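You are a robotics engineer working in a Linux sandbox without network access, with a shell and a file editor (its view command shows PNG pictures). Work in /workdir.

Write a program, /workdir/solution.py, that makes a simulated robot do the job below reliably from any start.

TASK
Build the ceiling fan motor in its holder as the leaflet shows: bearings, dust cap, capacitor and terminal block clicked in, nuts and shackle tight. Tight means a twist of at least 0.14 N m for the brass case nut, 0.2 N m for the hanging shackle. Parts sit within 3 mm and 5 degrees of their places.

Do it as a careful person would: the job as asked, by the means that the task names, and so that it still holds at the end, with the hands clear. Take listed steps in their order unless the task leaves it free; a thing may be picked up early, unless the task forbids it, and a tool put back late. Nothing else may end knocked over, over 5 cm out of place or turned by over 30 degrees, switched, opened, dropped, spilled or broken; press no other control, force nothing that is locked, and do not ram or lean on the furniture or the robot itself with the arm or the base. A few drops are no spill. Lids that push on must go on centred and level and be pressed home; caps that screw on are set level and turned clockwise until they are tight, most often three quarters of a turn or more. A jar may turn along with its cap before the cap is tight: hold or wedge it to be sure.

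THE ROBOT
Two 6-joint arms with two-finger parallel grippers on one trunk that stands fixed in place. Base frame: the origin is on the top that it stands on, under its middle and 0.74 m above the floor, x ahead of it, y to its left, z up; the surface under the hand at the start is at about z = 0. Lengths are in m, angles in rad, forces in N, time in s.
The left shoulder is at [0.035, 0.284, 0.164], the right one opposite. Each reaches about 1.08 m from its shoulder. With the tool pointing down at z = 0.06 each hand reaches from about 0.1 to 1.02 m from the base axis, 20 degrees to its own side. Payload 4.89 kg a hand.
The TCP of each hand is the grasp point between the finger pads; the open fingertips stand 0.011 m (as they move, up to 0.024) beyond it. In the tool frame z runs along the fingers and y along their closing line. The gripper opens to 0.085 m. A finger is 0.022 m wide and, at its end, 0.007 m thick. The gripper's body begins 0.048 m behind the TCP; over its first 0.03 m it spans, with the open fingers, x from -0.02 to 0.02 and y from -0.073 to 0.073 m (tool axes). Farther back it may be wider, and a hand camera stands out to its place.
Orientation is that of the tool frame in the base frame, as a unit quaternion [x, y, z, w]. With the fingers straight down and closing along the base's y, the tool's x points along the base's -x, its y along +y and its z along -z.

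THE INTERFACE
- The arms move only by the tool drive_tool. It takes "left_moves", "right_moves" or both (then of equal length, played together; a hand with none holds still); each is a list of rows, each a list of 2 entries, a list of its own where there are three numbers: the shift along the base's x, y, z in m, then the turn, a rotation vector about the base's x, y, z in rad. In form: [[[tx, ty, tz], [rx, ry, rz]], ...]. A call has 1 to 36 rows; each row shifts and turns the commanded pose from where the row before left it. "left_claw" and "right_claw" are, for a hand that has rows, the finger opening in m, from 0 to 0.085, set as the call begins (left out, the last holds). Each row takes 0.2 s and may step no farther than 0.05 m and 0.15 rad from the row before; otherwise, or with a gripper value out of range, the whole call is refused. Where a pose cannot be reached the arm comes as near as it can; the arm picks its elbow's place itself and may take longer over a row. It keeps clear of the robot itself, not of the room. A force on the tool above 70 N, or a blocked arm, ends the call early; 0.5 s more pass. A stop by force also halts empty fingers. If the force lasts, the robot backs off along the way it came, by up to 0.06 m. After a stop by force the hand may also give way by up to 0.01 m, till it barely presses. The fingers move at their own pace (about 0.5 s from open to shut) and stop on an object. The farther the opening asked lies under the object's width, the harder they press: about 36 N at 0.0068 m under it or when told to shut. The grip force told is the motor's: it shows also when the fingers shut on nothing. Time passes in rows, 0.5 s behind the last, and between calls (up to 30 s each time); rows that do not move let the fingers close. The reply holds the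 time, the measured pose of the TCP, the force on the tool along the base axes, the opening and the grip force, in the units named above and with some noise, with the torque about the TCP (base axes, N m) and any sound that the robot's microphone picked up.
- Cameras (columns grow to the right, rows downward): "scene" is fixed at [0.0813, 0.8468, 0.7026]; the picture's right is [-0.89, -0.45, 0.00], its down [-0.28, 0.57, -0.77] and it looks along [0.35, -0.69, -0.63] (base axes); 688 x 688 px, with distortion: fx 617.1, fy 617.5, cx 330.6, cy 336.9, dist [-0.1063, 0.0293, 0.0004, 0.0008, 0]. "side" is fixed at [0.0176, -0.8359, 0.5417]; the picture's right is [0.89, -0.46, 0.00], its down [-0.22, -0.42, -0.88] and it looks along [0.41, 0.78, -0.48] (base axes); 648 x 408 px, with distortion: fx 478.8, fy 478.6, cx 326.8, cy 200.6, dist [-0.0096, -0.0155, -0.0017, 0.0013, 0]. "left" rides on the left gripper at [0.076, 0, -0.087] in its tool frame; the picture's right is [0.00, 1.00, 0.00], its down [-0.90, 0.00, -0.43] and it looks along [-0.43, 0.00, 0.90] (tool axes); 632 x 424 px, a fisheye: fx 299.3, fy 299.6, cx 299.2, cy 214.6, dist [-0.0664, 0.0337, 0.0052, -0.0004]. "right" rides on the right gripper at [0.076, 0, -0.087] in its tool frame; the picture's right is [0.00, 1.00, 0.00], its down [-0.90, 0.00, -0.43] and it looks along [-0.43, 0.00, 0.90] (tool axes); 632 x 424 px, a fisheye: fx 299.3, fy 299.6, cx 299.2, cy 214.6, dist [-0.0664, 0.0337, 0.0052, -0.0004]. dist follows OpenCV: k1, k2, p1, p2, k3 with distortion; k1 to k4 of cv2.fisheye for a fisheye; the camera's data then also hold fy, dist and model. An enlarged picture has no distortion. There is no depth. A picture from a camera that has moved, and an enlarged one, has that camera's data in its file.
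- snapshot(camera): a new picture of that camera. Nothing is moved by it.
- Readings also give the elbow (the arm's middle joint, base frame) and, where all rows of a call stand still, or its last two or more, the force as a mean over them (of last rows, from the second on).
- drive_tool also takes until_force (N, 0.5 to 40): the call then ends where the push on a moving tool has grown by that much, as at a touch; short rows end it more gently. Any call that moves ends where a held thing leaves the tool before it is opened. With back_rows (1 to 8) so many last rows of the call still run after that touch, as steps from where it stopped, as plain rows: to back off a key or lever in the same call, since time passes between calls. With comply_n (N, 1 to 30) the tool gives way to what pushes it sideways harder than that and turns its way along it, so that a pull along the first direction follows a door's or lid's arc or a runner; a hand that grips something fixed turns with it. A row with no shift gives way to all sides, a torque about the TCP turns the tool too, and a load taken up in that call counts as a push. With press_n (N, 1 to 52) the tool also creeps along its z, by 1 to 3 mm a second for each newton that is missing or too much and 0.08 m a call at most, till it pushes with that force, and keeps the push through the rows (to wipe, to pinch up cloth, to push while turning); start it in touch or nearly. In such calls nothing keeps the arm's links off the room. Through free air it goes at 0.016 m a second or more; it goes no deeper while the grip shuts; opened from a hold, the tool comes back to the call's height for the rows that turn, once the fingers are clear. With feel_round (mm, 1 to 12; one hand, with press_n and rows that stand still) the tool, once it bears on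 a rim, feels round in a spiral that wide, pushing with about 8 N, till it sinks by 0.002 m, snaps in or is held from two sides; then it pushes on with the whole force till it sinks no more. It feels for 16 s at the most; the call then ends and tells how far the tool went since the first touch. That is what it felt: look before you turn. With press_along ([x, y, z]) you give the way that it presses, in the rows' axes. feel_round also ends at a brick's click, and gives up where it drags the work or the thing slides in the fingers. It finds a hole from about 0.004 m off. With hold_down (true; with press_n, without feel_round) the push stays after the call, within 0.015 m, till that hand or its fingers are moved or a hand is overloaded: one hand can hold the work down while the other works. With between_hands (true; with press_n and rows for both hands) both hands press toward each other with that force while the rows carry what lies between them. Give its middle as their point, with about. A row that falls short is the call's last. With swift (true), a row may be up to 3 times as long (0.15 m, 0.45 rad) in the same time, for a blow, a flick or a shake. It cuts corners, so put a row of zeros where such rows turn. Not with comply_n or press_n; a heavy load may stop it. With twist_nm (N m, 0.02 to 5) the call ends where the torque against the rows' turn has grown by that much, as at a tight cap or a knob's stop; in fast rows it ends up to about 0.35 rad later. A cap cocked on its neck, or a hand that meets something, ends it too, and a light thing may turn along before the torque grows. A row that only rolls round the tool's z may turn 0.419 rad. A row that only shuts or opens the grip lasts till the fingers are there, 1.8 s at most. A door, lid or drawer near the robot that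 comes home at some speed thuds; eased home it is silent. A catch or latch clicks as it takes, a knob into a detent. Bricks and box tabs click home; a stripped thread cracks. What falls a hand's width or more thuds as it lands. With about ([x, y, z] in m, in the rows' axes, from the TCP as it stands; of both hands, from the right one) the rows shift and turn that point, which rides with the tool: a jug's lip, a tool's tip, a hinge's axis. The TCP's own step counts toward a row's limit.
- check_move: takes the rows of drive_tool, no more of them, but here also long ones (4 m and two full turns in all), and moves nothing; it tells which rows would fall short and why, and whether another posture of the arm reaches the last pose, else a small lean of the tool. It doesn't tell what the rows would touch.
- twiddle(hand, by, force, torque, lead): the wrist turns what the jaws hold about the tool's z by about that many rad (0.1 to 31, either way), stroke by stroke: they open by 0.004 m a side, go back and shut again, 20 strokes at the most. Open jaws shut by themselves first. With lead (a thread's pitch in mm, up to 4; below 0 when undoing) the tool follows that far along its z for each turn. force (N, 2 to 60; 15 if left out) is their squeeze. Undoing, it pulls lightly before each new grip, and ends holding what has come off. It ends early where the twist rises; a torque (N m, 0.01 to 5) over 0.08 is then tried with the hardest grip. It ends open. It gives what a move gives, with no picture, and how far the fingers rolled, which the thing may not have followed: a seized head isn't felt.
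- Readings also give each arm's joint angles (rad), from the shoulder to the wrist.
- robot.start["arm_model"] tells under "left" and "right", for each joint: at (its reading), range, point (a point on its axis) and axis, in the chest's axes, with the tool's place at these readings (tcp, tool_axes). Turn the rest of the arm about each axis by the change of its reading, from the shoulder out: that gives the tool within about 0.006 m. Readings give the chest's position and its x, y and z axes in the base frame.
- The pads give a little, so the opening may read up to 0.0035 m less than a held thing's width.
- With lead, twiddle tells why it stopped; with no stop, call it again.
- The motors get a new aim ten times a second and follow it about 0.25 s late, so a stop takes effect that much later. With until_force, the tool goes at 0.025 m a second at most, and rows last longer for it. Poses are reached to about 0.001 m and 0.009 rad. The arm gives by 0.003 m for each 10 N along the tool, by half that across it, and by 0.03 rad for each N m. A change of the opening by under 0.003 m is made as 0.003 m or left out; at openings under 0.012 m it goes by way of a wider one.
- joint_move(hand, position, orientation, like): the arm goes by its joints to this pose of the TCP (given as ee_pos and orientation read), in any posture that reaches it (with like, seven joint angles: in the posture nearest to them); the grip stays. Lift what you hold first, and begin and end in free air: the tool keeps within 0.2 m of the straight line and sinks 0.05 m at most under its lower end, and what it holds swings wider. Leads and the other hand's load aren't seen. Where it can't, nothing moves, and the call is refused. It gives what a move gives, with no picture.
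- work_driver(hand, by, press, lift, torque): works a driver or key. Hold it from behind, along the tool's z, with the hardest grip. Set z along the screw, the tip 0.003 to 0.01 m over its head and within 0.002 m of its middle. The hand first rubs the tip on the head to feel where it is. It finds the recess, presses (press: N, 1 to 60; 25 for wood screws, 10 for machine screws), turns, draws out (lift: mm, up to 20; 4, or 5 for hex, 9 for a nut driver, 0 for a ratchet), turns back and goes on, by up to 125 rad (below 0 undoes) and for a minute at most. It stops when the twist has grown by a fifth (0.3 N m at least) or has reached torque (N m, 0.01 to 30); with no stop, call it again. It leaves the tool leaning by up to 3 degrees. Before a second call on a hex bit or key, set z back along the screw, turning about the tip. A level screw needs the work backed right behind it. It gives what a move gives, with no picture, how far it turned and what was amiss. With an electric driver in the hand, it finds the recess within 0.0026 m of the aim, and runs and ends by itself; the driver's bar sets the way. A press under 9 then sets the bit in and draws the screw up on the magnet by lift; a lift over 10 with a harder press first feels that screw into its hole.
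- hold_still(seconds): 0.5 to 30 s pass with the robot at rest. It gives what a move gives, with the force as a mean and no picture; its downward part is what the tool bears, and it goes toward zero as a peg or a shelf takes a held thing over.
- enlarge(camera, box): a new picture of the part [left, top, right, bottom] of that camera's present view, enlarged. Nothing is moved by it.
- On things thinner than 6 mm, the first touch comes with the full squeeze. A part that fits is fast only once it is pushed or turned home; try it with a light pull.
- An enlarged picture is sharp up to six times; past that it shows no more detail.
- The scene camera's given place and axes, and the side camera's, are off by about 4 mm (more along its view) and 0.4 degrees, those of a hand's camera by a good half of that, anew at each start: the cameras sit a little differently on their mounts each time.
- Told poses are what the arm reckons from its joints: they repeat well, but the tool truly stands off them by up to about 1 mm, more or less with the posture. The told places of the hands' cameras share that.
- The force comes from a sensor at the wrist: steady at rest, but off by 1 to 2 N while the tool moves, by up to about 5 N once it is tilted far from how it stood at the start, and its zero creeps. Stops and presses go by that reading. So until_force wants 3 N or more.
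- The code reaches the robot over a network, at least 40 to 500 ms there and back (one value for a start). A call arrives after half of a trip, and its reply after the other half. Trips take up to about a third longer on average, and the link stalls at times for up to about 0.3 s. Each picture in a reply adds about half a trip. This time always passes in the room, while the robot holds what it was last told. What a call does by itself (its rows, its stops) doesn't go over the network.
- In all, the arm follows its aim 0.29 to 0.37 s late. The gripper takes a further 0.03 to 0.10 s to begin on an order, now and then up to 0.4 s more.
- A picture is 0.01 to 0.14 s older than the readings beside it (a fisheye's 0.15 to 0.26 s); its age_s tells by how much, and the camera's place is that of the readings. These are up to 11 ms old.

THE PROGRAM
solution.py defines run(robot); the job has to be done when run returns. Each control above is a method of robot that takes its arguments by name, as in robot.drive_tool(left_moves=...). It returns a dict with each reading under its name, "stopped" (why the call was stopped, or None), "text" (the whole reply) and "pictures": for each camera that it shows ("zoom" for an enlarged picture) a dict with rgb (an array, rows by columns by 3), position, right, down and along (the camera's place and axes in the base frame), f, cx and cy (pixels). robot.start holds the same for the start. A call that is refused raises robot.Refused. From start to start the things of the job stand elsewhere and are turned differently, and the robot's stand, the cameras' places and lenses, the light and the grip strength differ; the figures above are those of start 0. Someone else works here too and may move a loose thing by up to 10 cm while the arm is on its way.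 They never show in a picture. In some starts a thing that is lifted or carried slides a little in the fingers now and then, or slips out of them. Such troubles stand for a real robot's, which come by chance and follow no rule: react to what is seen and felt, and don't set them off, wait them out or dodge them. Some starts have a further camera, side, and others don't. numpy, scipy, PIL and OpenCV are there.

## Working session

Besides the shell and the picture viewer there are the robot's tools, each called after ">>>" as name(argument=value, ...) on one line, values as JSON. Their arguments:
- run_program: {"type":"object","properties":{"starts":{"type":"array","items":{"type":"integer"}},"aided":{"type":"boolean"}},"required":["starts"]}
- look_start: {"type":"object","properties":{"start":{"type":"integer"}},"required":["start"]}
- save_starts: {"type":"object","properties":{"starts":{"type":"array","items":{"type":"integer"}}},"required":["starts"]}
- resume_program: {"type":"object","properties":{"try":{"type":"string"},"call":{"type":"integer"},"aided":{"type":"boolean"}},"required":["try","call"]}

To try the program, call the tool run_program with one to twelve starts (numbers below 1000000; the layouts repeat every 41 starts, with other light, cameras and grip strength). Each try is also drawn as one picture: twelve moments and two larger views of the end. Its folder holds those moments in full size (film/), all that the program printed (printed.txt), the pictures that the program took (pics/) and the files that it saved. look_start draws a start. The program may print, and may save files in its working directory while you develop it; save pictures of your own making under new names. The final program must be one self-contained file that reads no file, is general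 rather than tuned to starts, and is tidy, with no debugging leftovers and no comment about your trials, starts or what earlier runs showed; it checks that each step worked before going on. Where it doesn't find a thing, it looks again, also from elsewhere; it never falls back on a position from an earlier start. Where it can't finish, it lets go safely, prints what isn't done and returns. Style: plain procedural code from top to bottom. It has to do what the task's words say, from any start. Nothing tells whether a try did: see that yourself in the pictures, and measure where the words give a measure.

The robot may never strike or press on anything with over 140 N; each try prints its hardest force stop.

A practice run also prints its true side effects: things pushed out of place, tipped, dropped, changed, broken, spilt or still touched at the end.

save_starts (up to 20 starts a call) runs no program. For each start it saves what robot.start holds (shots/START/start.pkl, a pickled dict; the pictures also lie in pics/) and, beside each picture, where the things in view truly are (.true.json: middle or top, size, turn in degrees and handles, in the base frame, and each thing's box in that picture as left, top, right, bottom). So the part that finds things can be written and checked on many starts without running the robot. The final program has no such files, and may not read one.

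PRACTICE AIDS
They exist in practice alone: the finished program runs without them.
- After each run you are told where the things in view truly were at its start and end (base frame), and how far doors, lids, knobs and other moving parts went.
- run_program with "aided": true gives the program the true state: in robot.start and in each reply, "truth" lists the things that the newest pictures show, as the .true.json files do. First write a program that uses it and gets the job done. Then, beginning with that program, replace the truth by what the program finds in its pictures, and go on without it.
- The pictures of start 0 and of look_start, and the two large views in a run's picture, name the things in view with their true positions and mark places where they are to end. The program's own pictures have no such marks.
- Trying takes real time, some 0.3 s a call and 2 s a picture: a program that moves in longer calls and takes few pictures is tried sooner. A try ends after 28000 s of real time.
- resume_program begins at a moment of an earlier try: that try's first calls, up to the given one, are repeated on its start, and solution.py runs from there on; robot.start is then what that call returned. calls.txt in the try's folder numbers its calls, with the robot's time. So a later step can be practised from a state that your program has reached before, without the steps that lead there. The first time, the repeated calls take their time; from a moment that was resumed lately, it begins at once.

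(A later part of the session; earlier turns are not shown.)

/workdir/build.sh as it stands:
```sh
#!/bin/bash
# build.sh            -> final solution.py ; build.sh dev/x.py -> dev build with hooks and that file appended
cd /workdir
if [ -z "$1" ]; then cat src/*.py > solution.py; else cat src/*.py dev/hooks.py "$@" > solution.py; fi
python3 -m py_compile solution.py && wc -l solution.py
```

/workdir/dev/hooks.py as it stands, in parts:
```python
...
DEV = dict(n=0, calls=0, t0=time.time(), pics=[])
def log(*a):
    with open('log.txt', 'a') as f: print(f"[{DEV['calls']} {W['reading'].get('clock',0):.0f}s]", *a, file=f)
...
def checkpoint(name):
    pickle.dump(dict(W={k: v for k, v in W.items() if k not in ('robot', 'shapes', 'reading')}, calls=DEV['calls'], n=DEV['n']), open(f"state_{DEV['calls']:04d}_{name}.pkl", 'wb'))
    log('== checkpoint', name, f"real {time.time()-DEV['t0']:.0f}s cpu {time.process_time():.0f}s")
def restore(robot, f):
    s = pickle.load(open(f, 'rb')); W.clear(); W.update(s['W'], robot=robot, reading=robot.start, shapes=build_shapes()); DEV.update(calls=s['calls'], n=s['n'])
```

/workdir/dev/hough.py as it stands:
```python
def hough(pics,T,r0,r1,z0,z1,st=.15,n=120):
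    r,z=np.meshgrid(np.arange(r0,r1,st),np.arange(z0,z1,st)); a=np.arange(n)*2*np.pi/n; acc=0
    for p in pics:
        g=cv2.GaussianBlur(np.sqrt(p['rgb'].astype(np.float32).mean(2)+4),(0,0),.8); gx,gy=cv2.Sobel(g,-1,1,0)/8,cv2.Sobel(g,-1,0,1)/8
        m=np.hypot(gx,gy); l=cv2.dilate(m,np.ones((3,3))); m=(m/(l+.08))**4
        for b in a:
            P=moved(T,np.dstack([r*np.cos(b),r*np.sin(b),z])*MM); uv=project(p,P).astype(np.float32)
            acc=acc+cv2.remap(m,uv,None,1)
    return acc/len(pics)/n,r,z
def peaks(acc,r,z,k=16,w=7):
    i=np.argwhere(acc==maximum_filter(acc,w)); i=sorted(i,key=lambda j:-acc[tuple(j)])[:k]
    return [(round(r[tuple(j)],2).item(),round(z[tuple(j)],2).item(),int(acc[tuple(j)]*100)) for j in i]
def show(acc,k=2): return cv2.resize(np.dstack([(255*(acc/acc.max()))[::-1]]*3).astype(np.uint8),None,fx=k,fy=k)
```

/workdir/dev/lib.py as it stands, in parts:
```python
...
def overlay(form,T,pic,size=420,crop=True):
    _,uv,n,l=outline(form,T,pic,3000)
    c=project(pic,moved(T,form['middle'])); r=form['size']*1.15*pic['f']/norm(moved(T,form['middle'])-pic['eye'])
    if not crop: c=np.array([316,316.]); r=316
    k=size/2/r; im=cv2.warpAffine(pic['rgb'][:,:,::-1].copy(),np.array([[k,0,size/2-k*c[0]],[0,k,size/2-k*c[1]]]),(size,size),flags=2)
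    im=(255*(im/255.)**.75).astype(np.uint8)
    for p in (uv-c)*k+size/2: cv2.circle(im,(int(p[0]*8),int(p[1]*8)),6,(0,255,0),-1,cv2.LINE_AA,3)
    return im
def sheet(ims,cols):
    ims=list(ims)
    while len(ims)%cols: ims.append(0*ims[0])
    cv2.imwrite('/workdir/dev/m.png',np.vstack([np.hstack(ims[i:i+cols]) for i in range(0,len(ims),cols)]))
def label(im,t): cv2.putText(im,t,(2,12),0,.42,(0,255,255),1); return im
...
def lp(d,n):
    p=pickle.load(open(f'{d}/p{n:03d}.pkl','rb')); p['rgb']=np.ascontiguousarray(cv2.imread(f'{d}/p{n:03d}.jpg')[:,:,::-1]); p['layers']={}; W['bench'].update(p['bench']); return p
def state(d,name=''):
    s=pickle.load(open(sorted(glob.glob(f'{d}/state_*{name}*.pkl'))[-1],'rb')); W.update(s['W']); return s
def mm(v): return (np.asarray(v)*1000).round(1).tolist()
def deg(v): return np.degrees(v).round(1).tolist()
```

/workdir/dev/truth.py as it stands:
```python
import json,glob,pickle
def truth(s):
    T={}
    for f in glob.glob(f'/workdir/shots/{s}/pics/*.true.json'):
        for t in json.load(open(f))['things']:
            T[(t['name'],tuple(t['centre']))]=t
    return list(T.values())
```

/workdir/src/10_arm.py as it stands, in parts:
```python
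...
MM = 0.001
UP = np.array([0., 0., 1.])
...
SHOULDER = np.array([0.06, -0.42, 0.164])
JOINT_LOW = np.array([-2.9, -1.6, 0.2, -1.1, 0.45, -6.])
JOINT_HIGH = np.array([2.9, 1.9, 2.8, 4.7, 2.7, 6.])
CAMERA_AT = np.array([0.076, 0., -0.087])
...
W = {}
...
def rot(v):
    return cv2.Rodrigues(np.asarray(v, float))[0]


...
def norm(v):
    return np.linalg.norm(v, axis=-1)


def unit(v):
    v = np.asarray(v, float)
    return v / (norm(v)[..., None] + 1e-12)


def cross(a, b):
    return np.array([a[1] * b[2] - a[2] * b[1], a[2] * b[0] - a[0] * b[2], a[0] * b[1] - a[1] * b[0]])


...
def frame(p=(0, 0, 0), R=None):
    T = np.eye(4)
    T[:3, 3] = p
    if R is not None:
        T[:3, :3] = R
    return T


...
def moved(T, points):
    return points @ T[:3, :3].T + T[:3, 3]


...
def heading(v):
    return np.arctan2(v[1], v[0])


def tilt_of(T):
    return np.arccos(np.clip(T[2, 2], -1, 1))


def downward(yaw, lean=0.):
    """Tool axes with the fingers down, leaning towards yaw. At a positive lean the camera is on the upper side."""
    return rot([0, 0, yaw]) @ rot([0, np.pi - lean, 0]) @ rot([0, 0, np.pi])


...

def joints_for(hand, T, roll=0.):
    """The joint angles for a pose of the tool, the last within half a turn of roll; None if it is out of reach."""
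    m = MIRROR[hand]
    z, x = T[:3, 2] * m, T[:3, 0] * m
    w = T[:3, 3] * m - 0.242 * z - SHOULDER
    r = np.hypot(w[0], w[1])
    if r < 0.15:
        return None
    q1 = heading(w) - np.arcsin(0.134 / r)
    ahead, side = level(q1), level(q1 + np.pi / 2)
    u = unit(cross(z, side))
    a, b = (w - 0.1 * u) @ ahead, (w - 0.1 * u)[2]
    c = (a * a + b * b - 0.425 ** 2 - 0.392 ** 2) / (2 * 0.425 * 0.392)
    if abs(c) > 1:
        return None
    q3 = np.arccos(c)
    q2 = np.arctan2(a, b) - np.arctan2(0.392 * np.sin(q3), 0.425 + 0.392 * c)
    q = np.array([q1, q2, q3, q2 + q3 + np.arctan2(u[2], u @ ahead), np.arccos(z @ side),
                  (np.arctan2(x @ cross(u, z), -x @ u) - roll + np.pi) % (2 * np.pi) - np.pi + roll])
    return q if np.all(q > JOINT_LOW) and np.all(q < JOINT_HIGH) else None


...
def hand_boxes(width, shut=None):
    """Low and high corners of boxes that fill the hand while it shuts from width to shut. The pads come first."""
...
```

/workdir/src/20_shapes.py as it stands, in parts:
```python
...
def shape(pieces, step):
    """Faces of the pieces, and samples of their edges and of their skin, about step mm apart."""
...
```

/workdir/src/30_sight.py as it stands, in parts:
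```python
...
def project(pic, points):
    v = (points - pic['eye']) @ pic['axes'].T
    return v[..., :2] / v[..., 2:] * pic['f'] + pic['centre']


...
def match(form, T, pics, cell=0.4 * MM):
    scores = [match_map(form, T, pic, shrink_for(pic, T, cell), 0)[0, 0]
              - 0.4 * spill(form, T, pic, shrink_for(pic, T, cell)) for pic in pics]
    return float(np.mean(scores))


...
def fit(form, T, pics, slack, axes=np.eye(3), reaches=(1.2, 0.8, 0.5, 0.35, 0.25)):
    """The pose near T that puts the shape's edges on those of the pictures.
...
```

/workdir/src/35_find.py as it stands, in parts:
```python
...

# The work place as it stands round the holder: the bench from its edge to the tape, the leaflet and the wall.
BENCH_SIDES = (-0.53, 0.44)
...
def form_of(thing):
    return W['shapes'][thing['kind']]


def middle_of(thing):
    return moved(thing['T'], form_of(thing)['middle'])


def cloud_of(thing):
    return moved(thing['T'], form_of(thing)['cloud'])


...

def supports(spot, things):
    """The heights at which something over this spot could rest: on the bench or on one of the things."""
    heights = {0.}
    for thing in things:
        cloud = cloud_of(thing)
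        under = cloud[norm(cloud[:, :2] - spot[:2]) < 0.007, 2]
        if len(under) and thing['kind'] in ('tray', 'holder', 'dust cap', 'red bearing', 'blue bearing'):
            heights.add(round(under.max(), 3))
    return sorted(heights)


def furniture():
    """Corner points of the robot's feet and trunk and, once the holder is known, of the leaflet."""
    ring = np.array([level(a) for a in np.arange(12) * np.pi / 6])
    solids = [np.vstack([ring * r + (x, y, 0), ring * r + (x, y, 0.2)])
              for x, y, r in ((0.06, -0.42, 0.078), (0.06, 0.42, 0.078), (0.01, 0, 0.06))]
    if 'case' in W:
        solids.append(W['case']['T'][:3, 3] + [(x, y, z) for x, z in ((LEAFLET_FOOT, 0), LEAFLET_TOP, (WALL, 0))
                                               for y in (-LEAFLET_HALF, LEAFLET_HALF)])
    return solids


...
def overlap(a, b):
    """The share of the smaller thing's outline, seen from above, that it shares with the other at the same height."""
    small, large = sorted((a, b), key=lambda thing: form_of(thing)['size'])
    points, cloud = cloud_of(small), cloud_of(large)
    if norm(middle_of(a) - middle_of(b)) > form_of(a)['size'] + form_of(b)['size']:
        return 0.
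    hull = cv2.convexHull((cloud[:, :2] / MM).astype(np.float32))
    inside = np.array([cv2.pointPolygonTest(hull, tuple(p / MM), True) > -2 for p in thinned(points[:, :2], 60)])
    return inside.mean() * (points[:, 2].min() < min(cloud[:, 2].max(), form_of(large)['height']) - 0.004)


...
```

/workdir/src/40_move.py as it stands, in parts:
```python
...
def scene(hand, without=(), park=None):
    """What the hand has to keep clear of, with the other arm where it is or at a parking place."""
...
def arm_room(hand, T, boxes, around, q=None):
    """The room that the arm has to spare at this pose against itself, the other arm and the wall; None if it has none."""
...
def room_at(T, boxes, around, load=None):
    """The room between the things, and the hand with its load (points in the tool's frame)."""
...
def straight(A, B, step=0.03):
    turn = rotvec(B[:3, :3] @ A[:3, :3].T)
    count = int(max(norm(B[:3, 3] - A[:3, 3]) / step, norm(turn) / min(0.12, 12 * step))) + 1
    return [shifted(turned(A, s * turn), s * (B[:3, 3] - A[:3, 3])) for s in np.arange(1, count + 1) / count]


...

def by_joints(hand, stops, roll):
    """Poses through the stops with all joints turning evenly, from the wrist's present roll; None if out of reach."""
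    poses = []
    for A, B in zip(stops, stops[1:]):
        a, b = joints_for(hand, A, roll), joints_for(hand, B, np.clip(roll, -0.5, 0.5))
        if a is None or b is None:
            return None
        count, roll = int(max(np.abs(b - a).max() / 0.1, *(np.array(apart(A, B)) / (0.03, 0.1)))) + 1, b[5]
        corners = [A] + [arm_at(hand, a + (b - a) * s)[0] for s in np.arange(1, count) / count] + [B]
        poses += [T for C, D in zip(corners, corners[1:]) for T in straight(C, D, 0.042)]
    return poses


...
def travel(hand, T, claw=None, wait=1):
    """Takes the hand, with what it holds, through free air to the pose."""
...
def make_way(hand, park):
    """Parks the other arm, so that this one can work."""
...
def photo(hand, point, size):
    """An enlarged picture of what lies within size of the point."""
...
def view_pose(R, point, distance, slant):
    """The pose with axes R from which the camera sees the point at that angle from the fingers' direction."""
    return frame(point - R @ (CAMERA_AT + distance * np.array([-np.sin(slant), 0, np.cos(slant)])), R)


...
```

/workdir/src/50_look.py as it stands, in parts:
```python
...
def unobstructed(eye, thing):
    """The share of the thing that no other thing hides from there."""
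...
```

>>> run_program(starts=[0,7])

```text
start 0: the program ran to its end; ended at 312 s after 124 calls; force stops 0; side effects: none; picture: runs/011_start0/film.png
truly, at the start (base frame, m): bright rotor ring middle [0.621, 0.421, 0.01], turned 5.0 degrees; rewound stator middle [0.441, -0.148, 0.082], turned -69.0 degrees; brass spacer middle [0.227, -0.244, 0.007], turned -83.0 degrees; small copper-brown cover middle [0.44, 0.23, 0.019], turned -90.0 degrees; case washer middle [0.438, -0.259, 0.021], turned -90.0 degrees; case washer middle [0.438, -0.305, 0.021], turned -90.0 degrees; case washer middle [0.438, -0.351, 0.021], turned -90.0 degrees; blue carrier plate middle [0.204, 0.397, 0.014], turned -13.0 degrees; black rubber sleeve middle [0.301, -0.342, 0.014], turned -51.0 degrees; copper-brown canopy middle [0.176, 0.147, 0.034], turned 104.0 degrees; red-sealed bearing middle [0.184, -0.294, 0.005], turned 33.0 degrees; brass case nut middle [0.214, 0.016, 0.01], turned 49.0 degrees; brass case nut middle [0.238, -0.057, 0.01], turned 30.0 degrees; brass case nut middle [0.23, -0.382, 0.01], turned 114.0 degrees; blue-sealed bearing middle [0.261, -0.148, 0.006], turned -2.0 degrees; steel dust cap middle [0.548, -0.386, 0.006], turned 168.0 degrees
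truly, at the end (base frame, m): bright rotor ring middle [0.621, 0.421, 0.01], turned 5.0 degrees; rewound stator middle [0.441, -0.148, 0.082], turned -69.0 degrees; brass spacer middle [0.227, -0.244, 0.007], turned -83.0 degrees; small copper-brown cover middle [0.44, 0.23, 0.019], turned -90.0 degrees; case washer middle [0.438, -0.259, 0.021], turned -90.0 degrees; case washer middle [0.438, -0.305, 0.021], turned -90.0 degrees; case washer middle [0.438, -0.351, 0.021], turned -90.0 degrees; blue carrier plate middle [0.204, 0.397, 0.014], turned -13.0 degrees; black rubber sleeve middle [0.301, -0.342, 0.014], turned -51.0 degrees; copper-brown canopy middle [0.176, 0.147, 0.034], turned 104.0 degrees; red-sealed bearing middle [0.184, -0.294, 0.005], turned 33.0 degrees; brass case nut middle [0.214, 0.016, 0.01], turned 49.0 degrees; brass case nut middle [0.238, -0.057, 0.01], turned 30.0 degrees; brass case nut middle [0.23, -0.382, 0.01], turned 114.0 degrees; blue-sealed bearing middle [0.261, -0.148, 0.006], turned -2.0 degrees; steel dust cap middle [0.548, -0.386, 0.006], turned 168.0 degrees

start 7: the program ran to its end; ended at 257 s after 127 calls; force stops 0; side effects: none; picture: runs/011_start7/film.png
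truly, at the start (base frame, m): bright rotor ring middle [0.538, 0.366, 0.01], turned 84.0 degrees; rewound stator middle [0.16, -0.062, 0.078], turned -77.0 degrees; brass spacer middle [0.172, -0.169, 0.011], turned -8.0 degrees; small copper-brown cover middle [0.44, 0.18, 0.019], turned -90.0 degrees; case washer middle [0.432, -0.308, 0.021], turned -87.0 degrees; case washer middle [0.435, -0.354, 0.021], turned -87.0 degrees; case washer middle [0.437, -0.399, 0.021], turned -87.0 degrees; blue carrier plate middle [0.392, 0.349, 0.014], turned 169.0 degrees; black rubber sleeve middle [0.529, -0.297, 0.014], turned -132.0 degrees; copper-brown canopy middle [0.176, 0.073, 0.034], turned 29.0 degrees; red-sealed bearing middle [0.197, -0.159, 0.005], turned -54.0 degrees; brass case nut middle [0.374, -0.422, 0.022], turned 169.0 degrees; brass case nut middle [0.362, -0.166, 0.01], turned -65.0 degrees; brass case nut middle [0.584, -0.35, 0.014], turned -154.0 degrees; blue-sealed bearing middle [0.619, -0.333, 0.006], turned 14.0 degrees; steel dust cap middle [0.151, -0.294, 0.006], turned -19.0 degrees
truly, at the end (base frame, m): bright rotor ring middle [0.538, 0.366, 0.01], turned 84.0 degrees; rewound stator middle [0.16, -0.062, 0.078], turned -77.0 degrees; brass spacer middle [0.172, -0.169, 0.011], turned -8.0 degrees; small copper-brown cover middle [0.44, 0.18, 0.019], turned -90.0 degrees; case washer middle [0.432, -0.308, 0.021], turned -87.0 degrees; case washer middle [0.435, -0.354, 0.021], turned -87.0 degrees; case washer middle [0.437, -0.399, 0.021], turned -87.0 degrees; blue carrier plate middle [0.392, 0.349, 0.014], turned 169.0 degrees; black rubber sleeve middle [0.529, -0.297, 0.014], turned -132.0 degrees; copper-brown canopy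 middle [0.176, 0.073, 0.034], turned 29.0 degrees; red-sealed bearing middle [0.197, -0.159, 0.005], turned -54.0 degrees; brass case nut middle [0.374, -0.422, 0.022], turned 169.0 degrees; brass case nut middle [0.362, -0.166, 0.01], turned -65.0 degrees; brass case nut middle [0.584, -0.35, 0.014], turned -154.0 degrees; blue-sealed bearing middle [0.619, -0.333, 0.006], turned 14.0 degrees; steel dust cap middle [0.151, -0.294, 0.006], turned -19.0 degrees
```

```bash
cd /workdir; cat runs/011_start*/log.txt | cut -c1-200
```

```text
[31 90s] == checkpoint cal real 60s cpu 3s
[31 90s] case [365.7, 30.4, -0.0] -0.0 [1.0, 0.1, -0.6] {'right': [0.2, 1.1, 0.5], 'left': [-1.0, 0.9, -1.3]}
[50 138s] == checkpoint survey real 114s cpu 28s
[54 170s] insp 23 dust cap 0.93 -> True dust cap 0.85 [548.1, -385.1, 5.1] moved [0.3, -0.1, -0.4] tilt 1.5 low -1.5
[58 176s] insp 25 nut 0.77 -> True nut 0.81 [230.7, -380.8, 10.3] moved [0.7, 0.3, 0.5] tilt 90.1 low 0.4
[62 182s] insp 27 sleeve 0.88 -> True sleeve 0.79 [301.1, -341.0, 13.8] moved [0.0, -0.1, 0.4] tilt 0.7 low 0.2
[66 188s] insp 29 red bearing 0.81 -> True red bearing 0.9 [185.2, -293.1, 5.3] moved [0.7, 0.4, 0.3] tilt 0.2 low 0.3
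[70 200s] insp 31 washer 0.95 -> False washer 0.95 [437.8, -265.0, 1.2] moved [0.0, 0.0, 0.0] tilt 0.4 low 0.1
[74 208s] insp 33 washer 0.95 -> False washer 0.95 [437.8, -265.0, 1.2] moved [0.0, 0.0, 0.0] tilt 0.4 low 0.1
[78 215s] insp 35 washer 0.95 -> True washer 0.88 [437.9, -258.7, 21.2] moved [-0.2, 0.3, 0.4] tilt 0.9 low 20.0
[82 223s] insp 37 spacer 0.58 -> True spacer 0.88 [227.1, -243.5, 7.3] moved [-0.6, -0.6, 0.4] tilt 0.2 low 0.3
[87 238s] insp 39 terminal block 0.75 -> True terminal block 0.69 [531.1, -237.3, 8.4] moved [-0.5, 0.6, -0.0] tilt 0.9 low -0.4
[91 245s] insp 41 stator 0.52 -> True stator 0.55 [441.9, -148.0, 79.3] moved [0.3, -0.2, 1.3] tilt 0.1 low 1.8
[95 252s] insp 43 blue bearing 0.92 -> True blue bearing 0.93 [261.4, -147.9, 5.6] moved [-0.4, -0.5, 0.2] tilt 0.2 low 0.0
[99 258s] insp 45 shackle 0.71 -> True shackle 0.64 [237.5, -115.0, 12.3] moved [0.1, -0.5, -0.8] tilt 91.0 low -1.3
[103 265s] insp 47 nut 0.75 -> True nut 0.73 [238.6, -56.6, 10.5] moved [-0.2, -0.4, 0.8] tilt 90.3 low 0.5
[107 271s] insp 49 nut 0.56 -> True nut 0.73 [214.5, 15.9, 9.9] moved [0.3, 0.7, 0.1] tilt 91.4 low -0.3
[112 288s] insp 51 canopy 0.81 -> True canopy 0.73 [177.1, 147.0, 34.9] moved [0.1, -0.3, -0.5] tilt 0.4 low 0.6
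[116 296s] insp 53 cover 0.85 -> True cover 0.77 [440.5, 231.1, 19.2] moved [0.2, -0.1, 1.1] tilt 0.1 low 1.5
[120 303s] insp 55 capacitor 0.84 -> True capacitor 0.85 [235.6, 272.5, 12.8] moved [0.4, 0.1, -0.1] tilt 90.2 low 0.2
[120 303s] insp 57 carrier plate 0.79 -> no view of the carrier plate carrier plate 0.79 [203.8, 398.0, 13.9] moved [0.0, 0.0, 0.0] tilt 0.5 low 0.0
[124 312s] insp 57 rotor ring 0.89 -> True rotor ring 0.82 [621.1, 422.4, 9.1] moved [-0.3, 0.0, -0.2] tilt 1.1 low -2.0
[124 312s] == checkpoint inspected real 236s cpu 39s
[31 76s] == checkpoint cal real 54s cpu 3s
[31 76s] case [365.6, -19.4, 0.0] -0.0 [0.9, -0.2, -2.0] {'right': [0.7, 2.3, 4.0], 'left': [0.9, -0.2, 0.7]}
[50 118s] == checkpoint survey real 108s cpu 30s
[54 149s] insp 23 terminal block 0.79 -> True terminal block 0.67 [277.3, -469.0, 8.9] moved [1.1, 0.5, 0.3] tilt 0.2 low 0.3
[58 155s] insp 25 nut 0.76 -> True nut 0.71 [374.2, -421.2, 20.8] moved [1.0, 1.3, -0.9] tilt 91.5 low 10.6
[62 161s] insp 27 washer 0.96 -> False washer 0.96 [433.5, -398.4, 1.2] moved [0.0, 0.0, 0.0] tilt 0.4 low 0.2
[66 167s] insp 29 nut 0.72 -> True nut 0.75 [584.7, -349.3, 14.0] moved [1.3, 0.2, 0.2] tilt 179.9 low -0.0
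[70 171s] insp 31 blue bearing 0.91 -> True blue bearing 0.92 [619.3, -333.2, 5.4] moved [1.1, -0.5, -0.0] tilt 0.9 low -0.4
[74 176s] insp 33 washer 0.96 -> False washer 0.96 [431.0, -314.0, 1.2] moved [0.0, 0.0, 0.0] tilt 0.5 low 0.1
[78 180s] insp 35 washer 0.96 -> False washer 0.96 [431.0, -314.0, 1.2] moved [0.0, 0.0, 0.0] tilt 0.5 low 0.1
[82 185s] insp 37 sleeve 0.88 -> True sleeve 0.83 [529.2, -296.0, 13.8] moved [1.1, 0.4, 0.4] tilt 0.1 low 0.3
[86 193s] insp 39 dust cap 0.92 -> True dust cap 0.88 [152.3, -292.1, 4.2] moved [0.5, 0.9, -1.4] tilt 3.1 low -3.1
[90 198s] insp 41 shackle 0.61 -> True shackle 0.67 [308.5, -178.9, 11.2] moved [0.7, -0.4, -1.8] tilt 90.2 low -2.1
[94 206s] insp 43 nut 0.76 -> True nut 0.83 [362.2, -165.5, 10.1] moved [0.8, 0.8, 0.2] tilt 89.6 low 0.2
[98 210s] insp 45 spacer 0.44 -> True spacer 0.83 [172.3, -168.6, 12.0] moved [1.7, 0.2, 5.0] tilt 145.3 low 0.1
[102 218s] insp 47 red bearing 0.88 -> True red bearing 0.91 [196.4, -158.9, 4.9] moved [-0.2, -0.0, 0.1] tilt 2.9 low -0.8
[106 223s] insp 49 stator 0.56 -> True stator 0.55 [159.7, -61.8, 74.0] moved [-0.4, 0.1, -2.6] tilt 0.1 low -3.5
[110 228s] insp 51 canopy 0.81 -> True canopy 0.7 [176.0, 73.5, 35.4] moved [-1.3, 0.4, 0.1] tilt 0.4 low 1.1
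[115 241s] insp 53 cover 0.83 -> True cover 0.73 [440.5, 180.6, 19.4] moved [-0.3, -1.0, 1.3] tilt 0.1 low 1.7
[119 247s] insp 55 capacitor 0.89 -> True capacitor 0.85 [261.6, 319.6, 12.6] moved [-0.0, 0.4, -0.5] tilt 89.2 low -0.2
[123 252s] insp 57 carrier plate 0.8 -> True carrier plate 0.68 [392.7, 349.4, 14.3] moved [0.7, 1.1, 0.5] tilt 0.0 low 0.8
[127 257s] insp 59 rotor ring 0.9 -> True rotor ring 0.81 [537.5, 366.8, 8.9] moved [-0.6, -0.6, -0.9] tilt 0.9 low -2.0
[127 257s] == checkpoint inspected real 223s cpu 46s
```

```bash
cd /workdir; python3 - <<'E'
s=open('src/10_arm.py').read()
s=s.replace("-1.1, 0.45, -6.]","-1.1, 0.45, -2.95]").replace("4.7, 2.7, 6.]","4.7, 2.7, 2.95]")
s=s.replace("def joints_for(hand, T, roll=0.):\n    \"\"\"The joint angles for a pose of the tool, the last within half a turn of roll; None if it is out of reach.\"\"\"\n","def joints_for(hand, T):\n    \"\"\"The joint angles for a pose of the tool; None if it is out of reach.\"\"\"\n")
s=s.replace("(np.arctan2(x @ cross(u, z), -x @ u) - roll + np.pi) % (2 * np.pi) - np.pi + roll])","np.arctan2(x @ cross(u, z), -x @ u)])")
open('src/10_arm.py','w').write(s)
s=open('src/40_move.py').read()
s=s.replace("def by_joints(hand, stops, roll):","def by_joints(hand, stops):").replace("turning evenly, from the wrist's present roll; None","turning evenly; None")
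s=s.replace("joints_for(hand, A, roll), joints_for(hand, B, np.clip(roll, -0.5, 0.5))","joints_for(hand, A), joints_for(hand, B)")
s=s.replace("count, roll = int(","count = int(").replace("(0.03, 0.1)))) + 1, b[5]","(0.03, 0.1)))) + 1").replace("by_joints(hand, stops, roll)","by_joints(hand, stops)")
open('src/40_move.py','w').write(s)
s=open('src/35_find.py').read()
a=s.index("def supports("); b=s.index("def furniture")
s=s[:a]+'''def supports(spot, things):
    """The heights at which something at about this spot could rest: on the bench or on one of the things."""
    tops = np.vstack([cloud_of(thing) for thing in things if thing['kind'] in FLAT_TOPPED] + [np.ones((1, 3))])
    tops = tops[norm(tops[:, :2] - spot[:2]) < 0.02]
    heights = set()
    for offset in ((0, 0), (0.009, 0), (-0.009, 0), (0, 0.009), (0, -0.009)):
        heights.add(round(tops[norm(tops[:, :2] - spot[:2] - offset) < 0.004, 2].max(initial=0.), 3))
    return sorted(heights)


'''+s[b:]
s=s.replace("# The work place as","FLAT_TOPPED = ('tray', 'holder', 'stand', 'dust cap', 'red bearing', 'blue bearing')\n\n# The work place as")
s=s.replace("""    hull = cv2.convexHull((cloud""","""    if a['kind'] == b['kind'] and norm((middle_of(a) - middle_of(b))[:2]) < 0.015:
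        return 1.
    hull = cv2.convexHull((cloud""").replace("""> form_of(a)['size'] + form_of(b)['size']:
        return 0.""","""> form_of(a)['size'] + form_of(b)['size'] + 0.01:
        return 0.""")
open('src/35_find.py','w').write(s)
E
cat > dev/e7.py <<'E'
def run(robot):
    restore(robot, '/workdir/runs/011_start0/state_0124_inspected.pkl')
    boxes = hand_boxes(.085)
    for k in ('rotor ring', 'carrier plate', 'cover', 'canopy', 'capacitor', 'nut', 'shackle', 'stator', 'terminal block', 'dust cap'):
        t = [t for t in W['things'] if t['kind'] == k][-1]; c = middle_of(t); h = 'left' if c[1] > .05 else 'right'
        if k == 'stator': c = c - .045 * UP
        size = min(form_of(t)['size'] + .005, .06 if k == 'stator' else 1); done = []
        try:
            make_way(h, 0); around = scene(h)
            for lean, sl in ((-.5, .55), (-.3, .55), (.6, -.15), (0, .5)):
                for yaw in np.arange(12) * np.pi / 6:
                    T = view_pose(downward(yaw, lean), c, .15 + size, sl); ray = unit(moved(T, CAMERA_AT) - c)
                    if len(done) < 4 and all(ray @ d < .6 for d in done) and arm_room(h, T, boxes, around) is not None and room_at(T, boxes, around) > .02 and unobstructed(moved(T, CAMERA_AT), t) > .9:
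                        travel(h, T); photo(h, c, size); done.append(ray); log(k, DEV['n'])
                        if k == 'stator': photo(h, c + .09 * UP, .05)
        except Trouble as e: log(e)
    checkpoint('oblique')
E
./build.sh dev/e7.py; python3 - <<'E'
import sys; sys.path.insert(0,'/workdir/dev')
from truth import truth
print({t['name']:t['size'] for t in truth(0)})
E
```

```text
1248 solution.py
{'bright rotor ring': [0.12, 0.12, 0.02], 'rewound stator': [0.097, 0.097, 0.155], 'brass spacer': [0.022, 0.021, 0.014], 'small copper-brown cover': [0.16, 0.16, 0.037], 'case washer': [0.016, 0.016, 0.002], 'blue carrier plate': [0.08, 0.08, 0.028], 'black rubber sleeve': [0.019, 0.018, 0.027], 'copper-brown canopy': [0.089, 0.087, 0.068], 'red-sealed bearing': [0.032, 0.031, 0.01], 'brass case nut': [0.02, 0.02, 0.028], 'blue-sealed bearing': [0.035, 0.034, 0.011], 'steel dust cap': [0.05, 0.05, 0.012]}
```

>>> resume_program(try="runs/011_start0", call=124)

```text
start 0: the program ran to its end; ended at 583 s after 78 calls; force stops 0; side effects: none; picture: runs/012_start0/film.png
truly, at the start (base frame, m): bright rotor ring middle [0.621, 0.421, 0.01], turned 5.0 degrees; rewound stator middle [0.441, -0.148, 0.082], turned -69.0 degrees; brass spacer middle [0.227, -0.244, 0.007], turned -83.0 degrees; small copper-brown cover middle [0.44, 0.23, 0.019], turned -90.0 degrees; case washer middle [0.438, -0.259, 0.021], turned -90.0 degrees; case washer middle [0.438, -0.305, 0.021], turned -90.0 degrees; case washer middle [0.438, -0.351, 0.021], turned -90.0 degrees; blue carrier plate middle [0.204, 0.397, 0.014], turned -13.0 degrees; black rubber sleeve middle [0.301, -0.342, 0.014], turned -51.0 degrees; copper-brown canopy middle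 [0.176, 0.147, 0.034], turned 104.0 degrees; red-sealed bearing middle [0.184, -0.294, 0.005], turned 33.0 degrees; brass case nut middle [0.214, 0.016, 0.01], turned 49.0 degrees; brass case nut middle [0.238, -0.057, 0.01], turned 30.0 degrees; brass case nut middle [0.23, -0.382, 0.01], turned 114.0 degrees; blue-sealed bearing middle [0.261, -0.148, 0.006], turned -2.0 degrees; steel dust cap middle [0.548, -0.386, 0.006], turned 168.0 degrees
truly, at the end (base frame, m): bright rotor ring middle [0.621, 0.421, 0.01], turned 5.0 degrees; rewound stator middle [0.441, -0.148, 0.082], turned -69.0 degrees; brass spacer middle [0.227, -0.244, 0.007], turned -83.0 degrees; small copper-brown cover middle [0.44, 0.23, 0.019], turned -90.0 degrees; case washer middle [0.438, -0.259, 0.021], turned -90.0 degrees; case washer middle [0.438, -0.305, 0.021], turned -90.0 degrees; case washer middle [0.438, -0.351, 0.021], turned -90.0 degrees; blue carrier plate middle [0.204, 0.397, 0.014], turned -13.0 degrees; black rubber sleeve middle [0.301, -0.342, 0.014], turned -51.0 degrees; copper-brown canopy middle [0.176, 0.147, 0.034], turned 104.0 degrees; red-sealed bearing middle [0.184, -0.294, 0.005], turned 33.0 degrees; brass case nut middle [0.214, 0.016, 0.01], turned 49.0 degrees; brass case nut middle [0.238, -0.057, 0.01], turned 30.0 degrees; brass case nut middle [0.23, -0.382, 0.01], turned 114.0 degrees; blue-sealed bearing middle [0.261, -0.148, 0.006], turned -2.0 degrees; steel dust cap middle [0.548, -0.386, 0.006], turned 168.0 degrees
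```

```bash
cd /workdir; cat > dev/t10.py <<'E'
exec(open('/workdir/dev/lib.py').read()); exec(open('/workdir/dev/hough.py').read())
import re
d='runs/012_start0'; state(d); L={}
for l in open(d+'/log.txt'):
    m=re.match(r'\[.*\] ([a-z ]+) (\d+)$',l)
    if m: L.setdefault(m[1],[]).append(int(m[2]))
    else: print(l.strip())
FIRST={'rotor ring':57,'cover':53,'canopy':51,'capacitor':55,'nut':49,'shackle':45,'stator':41,'terminal block':39,'dust cap':23}
def pics_of(k): return [lp(d,n) for n in L[k]]+([lp('runs/011_start0',FIRST[k]+i) for i in (0,1)] if k in FIRST else [])
def thing(k): return [t for t in W['things'] if t['kind']==k][-1]
if __name__=='__main__':
  ims=[]
  for k in L:
    pics=pics_of(k); t=thing(k); T=t['T']
    if k in('rotor ring','cover','canopy','stator','dust cap'):
        T=frame(T[:3,3]*[1,1,0]+UP*(.0045 if k=='stator' else .0015 if k=='cover' else 0),rot(UP*heading(T[:3,0]))); T=fit(SH[k],T,pics,(2,2,.01,.01,.01,2)); T0=frame(T[:3,3]*[1,1,0])
        if k=='stator': pics+=[lp(d,n+1) for n in L[k]]
        R=norm(SH[k]['cloud'][:,:2]).max()*1000
        acc,r,z=hough(pics,T0,0 if k!='rotor ring' else 45,R+4,-2,SH[k]['height']*1000+8,.15 if k!='stator' else .25,60); print(k,sorted(peaks(acc,r,z,6 if k in('dust cap','rotor ring') else 14,9)))
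    else:
        T=fit(SH[k],T,pics,(2,2,2,3,3,3)); print(k,mm(T[:3,3]),deg(tilt_of(T)),mm(moved(T,SH[k]['cloud'])[:,2].min()))
    ims+=[label(overlay(SH[k],T,p,300,False),k) for p in pics[:2]]
  sheet(ims,5)
E
python3 dev/t10.py
```

```text
[202 582s] == checkpoint oblique real 298s cpu 6s
rotor ring [(48.75, 17.2, 27), (48.9, 3.55, 27), (49.95, 20.05, 23), (51.15, 20.8, 20), (57.3, 20.8, 19), (59.85, 17.35, 23)]
carrier plate [204.1, 398.2, 1.1] 0.4 0.8
cover [(0.0, 6.55, 26), (0.0, 24.55, 28), (0.0, 27.7, 34), (0.0, 31.15, 22), (0.0, 36.4, 19), (3.15, 26.2, 19), (11.25, 33.7, 20), (11.85, 25.15, 25), (11.85, 30.4, 32), (17.55, 36.4, 29), (18.45, 37.6, 27), (18.75, 35.65, 22), (21.45, 36.55, 23), (61.8, 17.2, 19)]
canopy [(0.0, 11.65, 16), (0.0, 49.0, 16), (0.0, 59.5, 19), (0.0, 60.55, 19), (0.0, 62.2, 18), (0.0, 64.45, 22), (0.0, 65.95, 25), (0.0, 70.0, 21), (0.0, 75.85, 20), (1.95, 61.45, 16), (5.25, 68.05, 41), (13.95, 68.35, 20), (15.0, 67.3, 19), (36.9, 53.5, 18)]
capacitor [255.1, 264.7, 13.3] 90.4 0.4
nut [223.7, 26.5, 10.1] 91.3 -0.3
shackle [264.7, -114.5, 12.7] 90.9 -1.3
stator [(0.0, 2.75, 16), (0.0, 5.75, 19), (0.0, 7.25, 16), (0.0, 11.25, 24), (0.0, 16.5, 18), (0.0, 18.5, 16), (0.0, 22.75, 22), (0.0, 25.25, 17), (0.0, 73.75, 24), (4.5, 76.0, 17), (7.5, 76.25, 18), (32.25, 38.5, 15), (32.5, 35.0, 19), (33.75, 35.25, 18)]
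terminal block [531.1, -237.3, -0.2] 0.4 -0.3
dust cap [(0.0, 11.95, 15), (0.0, 16.0, 19), (8.1, 11.95, 31), (8.25, 10.3, 16), (23.85, 12.25, 17), (24.9, 11.2, 15)]
```

View /workdir/dev/m.png

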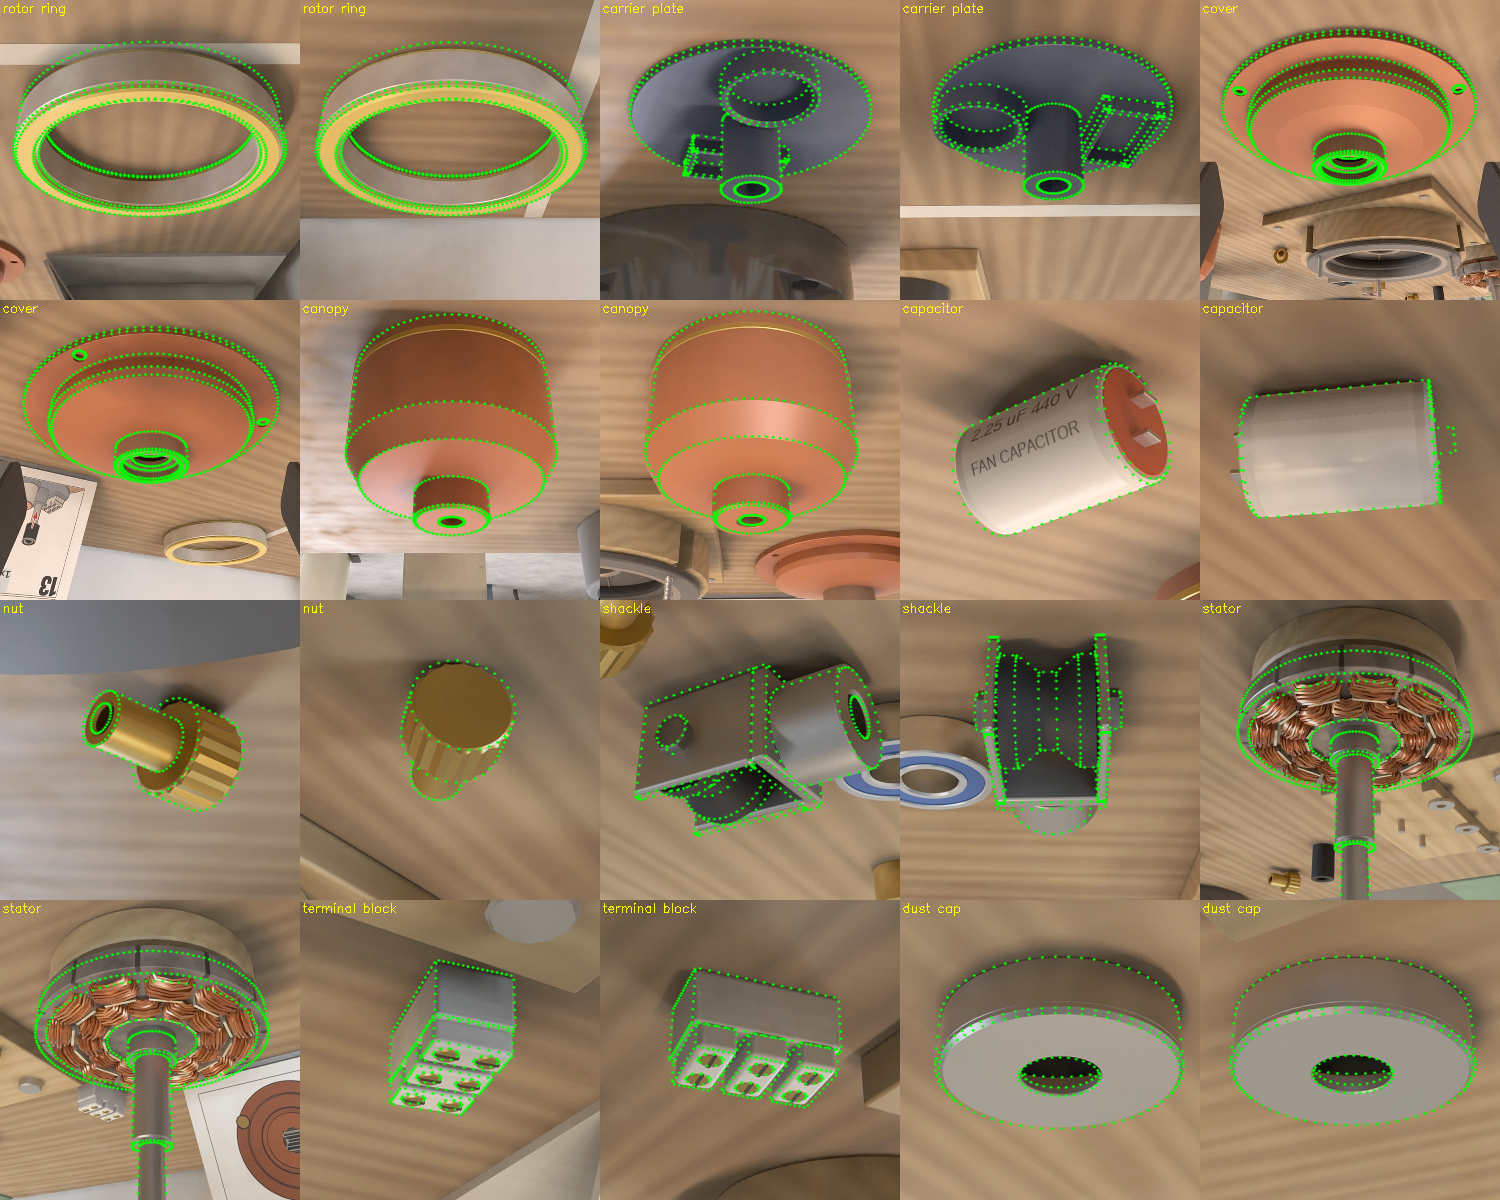

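```bash
cd /workdir; cat > dev/t11.py <<'E'
exec(open('/workdir/dev/t10.py').read().split("if __name__")[0])
ims=[]
def prof(p,T,r0,r1,z0,z1,k=14):
    # picture laid on the vertical plane through the axis, square to the view
    side=unit(np.cross(UP,p['eye']-T[:3,3])); r,z=np.meshgrid(np.arange(r0,r1,1/k),np.arange(z1,z0,-1/k))
    uv=project(p,T[:3,3]+(r[...,None]*side+z[...,None]*UP)*MM).astype(np.float32); im=cv2.remap(p['rgb'][:,:,::-1].copy(),uv,None,2); im=(255*(im/255.)**.7).astype(np.uint8)
    for v in range(int(z0)//5*5,int(z1),5): cv2.putText(im,'-'+str(v),(0,int((z1-v)*k)+4),0,.35,(0,255,0),1)
    return im
k='stator'; T=frame(thing(k)['T'][:3,3]*[1,1,0]+.0045*UP); pics=[lp(d,n) for n in L[k]]
acc,r,z=hough(pics,T,14,52,5,42,.2,90); print(sorted(peaks(acc,r,z,8,9)))
acc,r,z=hough(pics,T,8.5,13,25,45,.15,90); print(sorted(peaks(acc,r,z,3,9)))
acc,r,z=hough(pics+[lp(d,n+1) for n in L[k]],T,3,9,65,80,.15,90); print(sorted(peaks(acc,r,z,4,9)))
acc,r,z=hough([lp(d,n+1) for n in L[k]],T,1.5,7,135,160,.15,90); print(sorted(peaks(acc,r,z,4,9)))
a=prof(pics[0],T,-55,55,-45,85,5); b=prof(lp(d,L[k][0]+1),T,-12,12,120,163.3,15)
k='rotor ring'; c=cv2.resize(lp(d,L[k][0])['rgb'][150:475,0:200,::-1],None,fx=2,fy=2,interpolation=2)
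k='carrier plate'; e=(255*(cv2.resize(lp(d,L[k][1])['rgb'][:,:,::-1],(650,650))/255.)**.6).astype(np.uint8)
cv2.imwrite('dev/m.png',np.hstack([cv2.resize(i,(i.shape[1],650)) for i in (a,b,c,e)]))
k='cover'; T=frame(thing(k)['T'][:3,3]*[1,1,0]+.0026*UP); acc,r,z=hough(pics_of(k),T,20,83,-3,28,.15,90); print(sorted(peaks(acc,r,z,10,11)))
E
python3 dev/t11.py
```

```text
[202 582s] == checkpoint oblique real 298s cpu 6s
[(19.4, 30.6, 23), (20.6, 30.6, 25), (29.0, 27.2, 22), (30.4, 28.2, 22), (32.4, 30.6, 28), (33.6, 30.6, 28), (35.8, 28.6, 22), (45.4, 11.8, 23)]
[(10.6, 37.9, 21), (11.5, 39.1, 19), (12.4, 39.7, 18)]
[(3.0, 70.1, 18), (4.35, 70.7, 16), (4.35, 71.45, 17), (7.5, 71.9, 18)]
[(2.1, 137.55, 1), (3.75, 137.55, 2), (5.7, 137.55, 1), (6.9, 137.55, 1)]
[(20.15, 17.55, 12), (21.35, 17.4, 13), (21.95, 22.8, 16), (21.95, 25.5, 14), (22.1, 13.2, 11), (61.85, 14.7, 19), (63.2, 9.45, 10), (64.85, 4.35, 11), (79.55, 2.55, 16), (80.45, -0.75, 13)]
```

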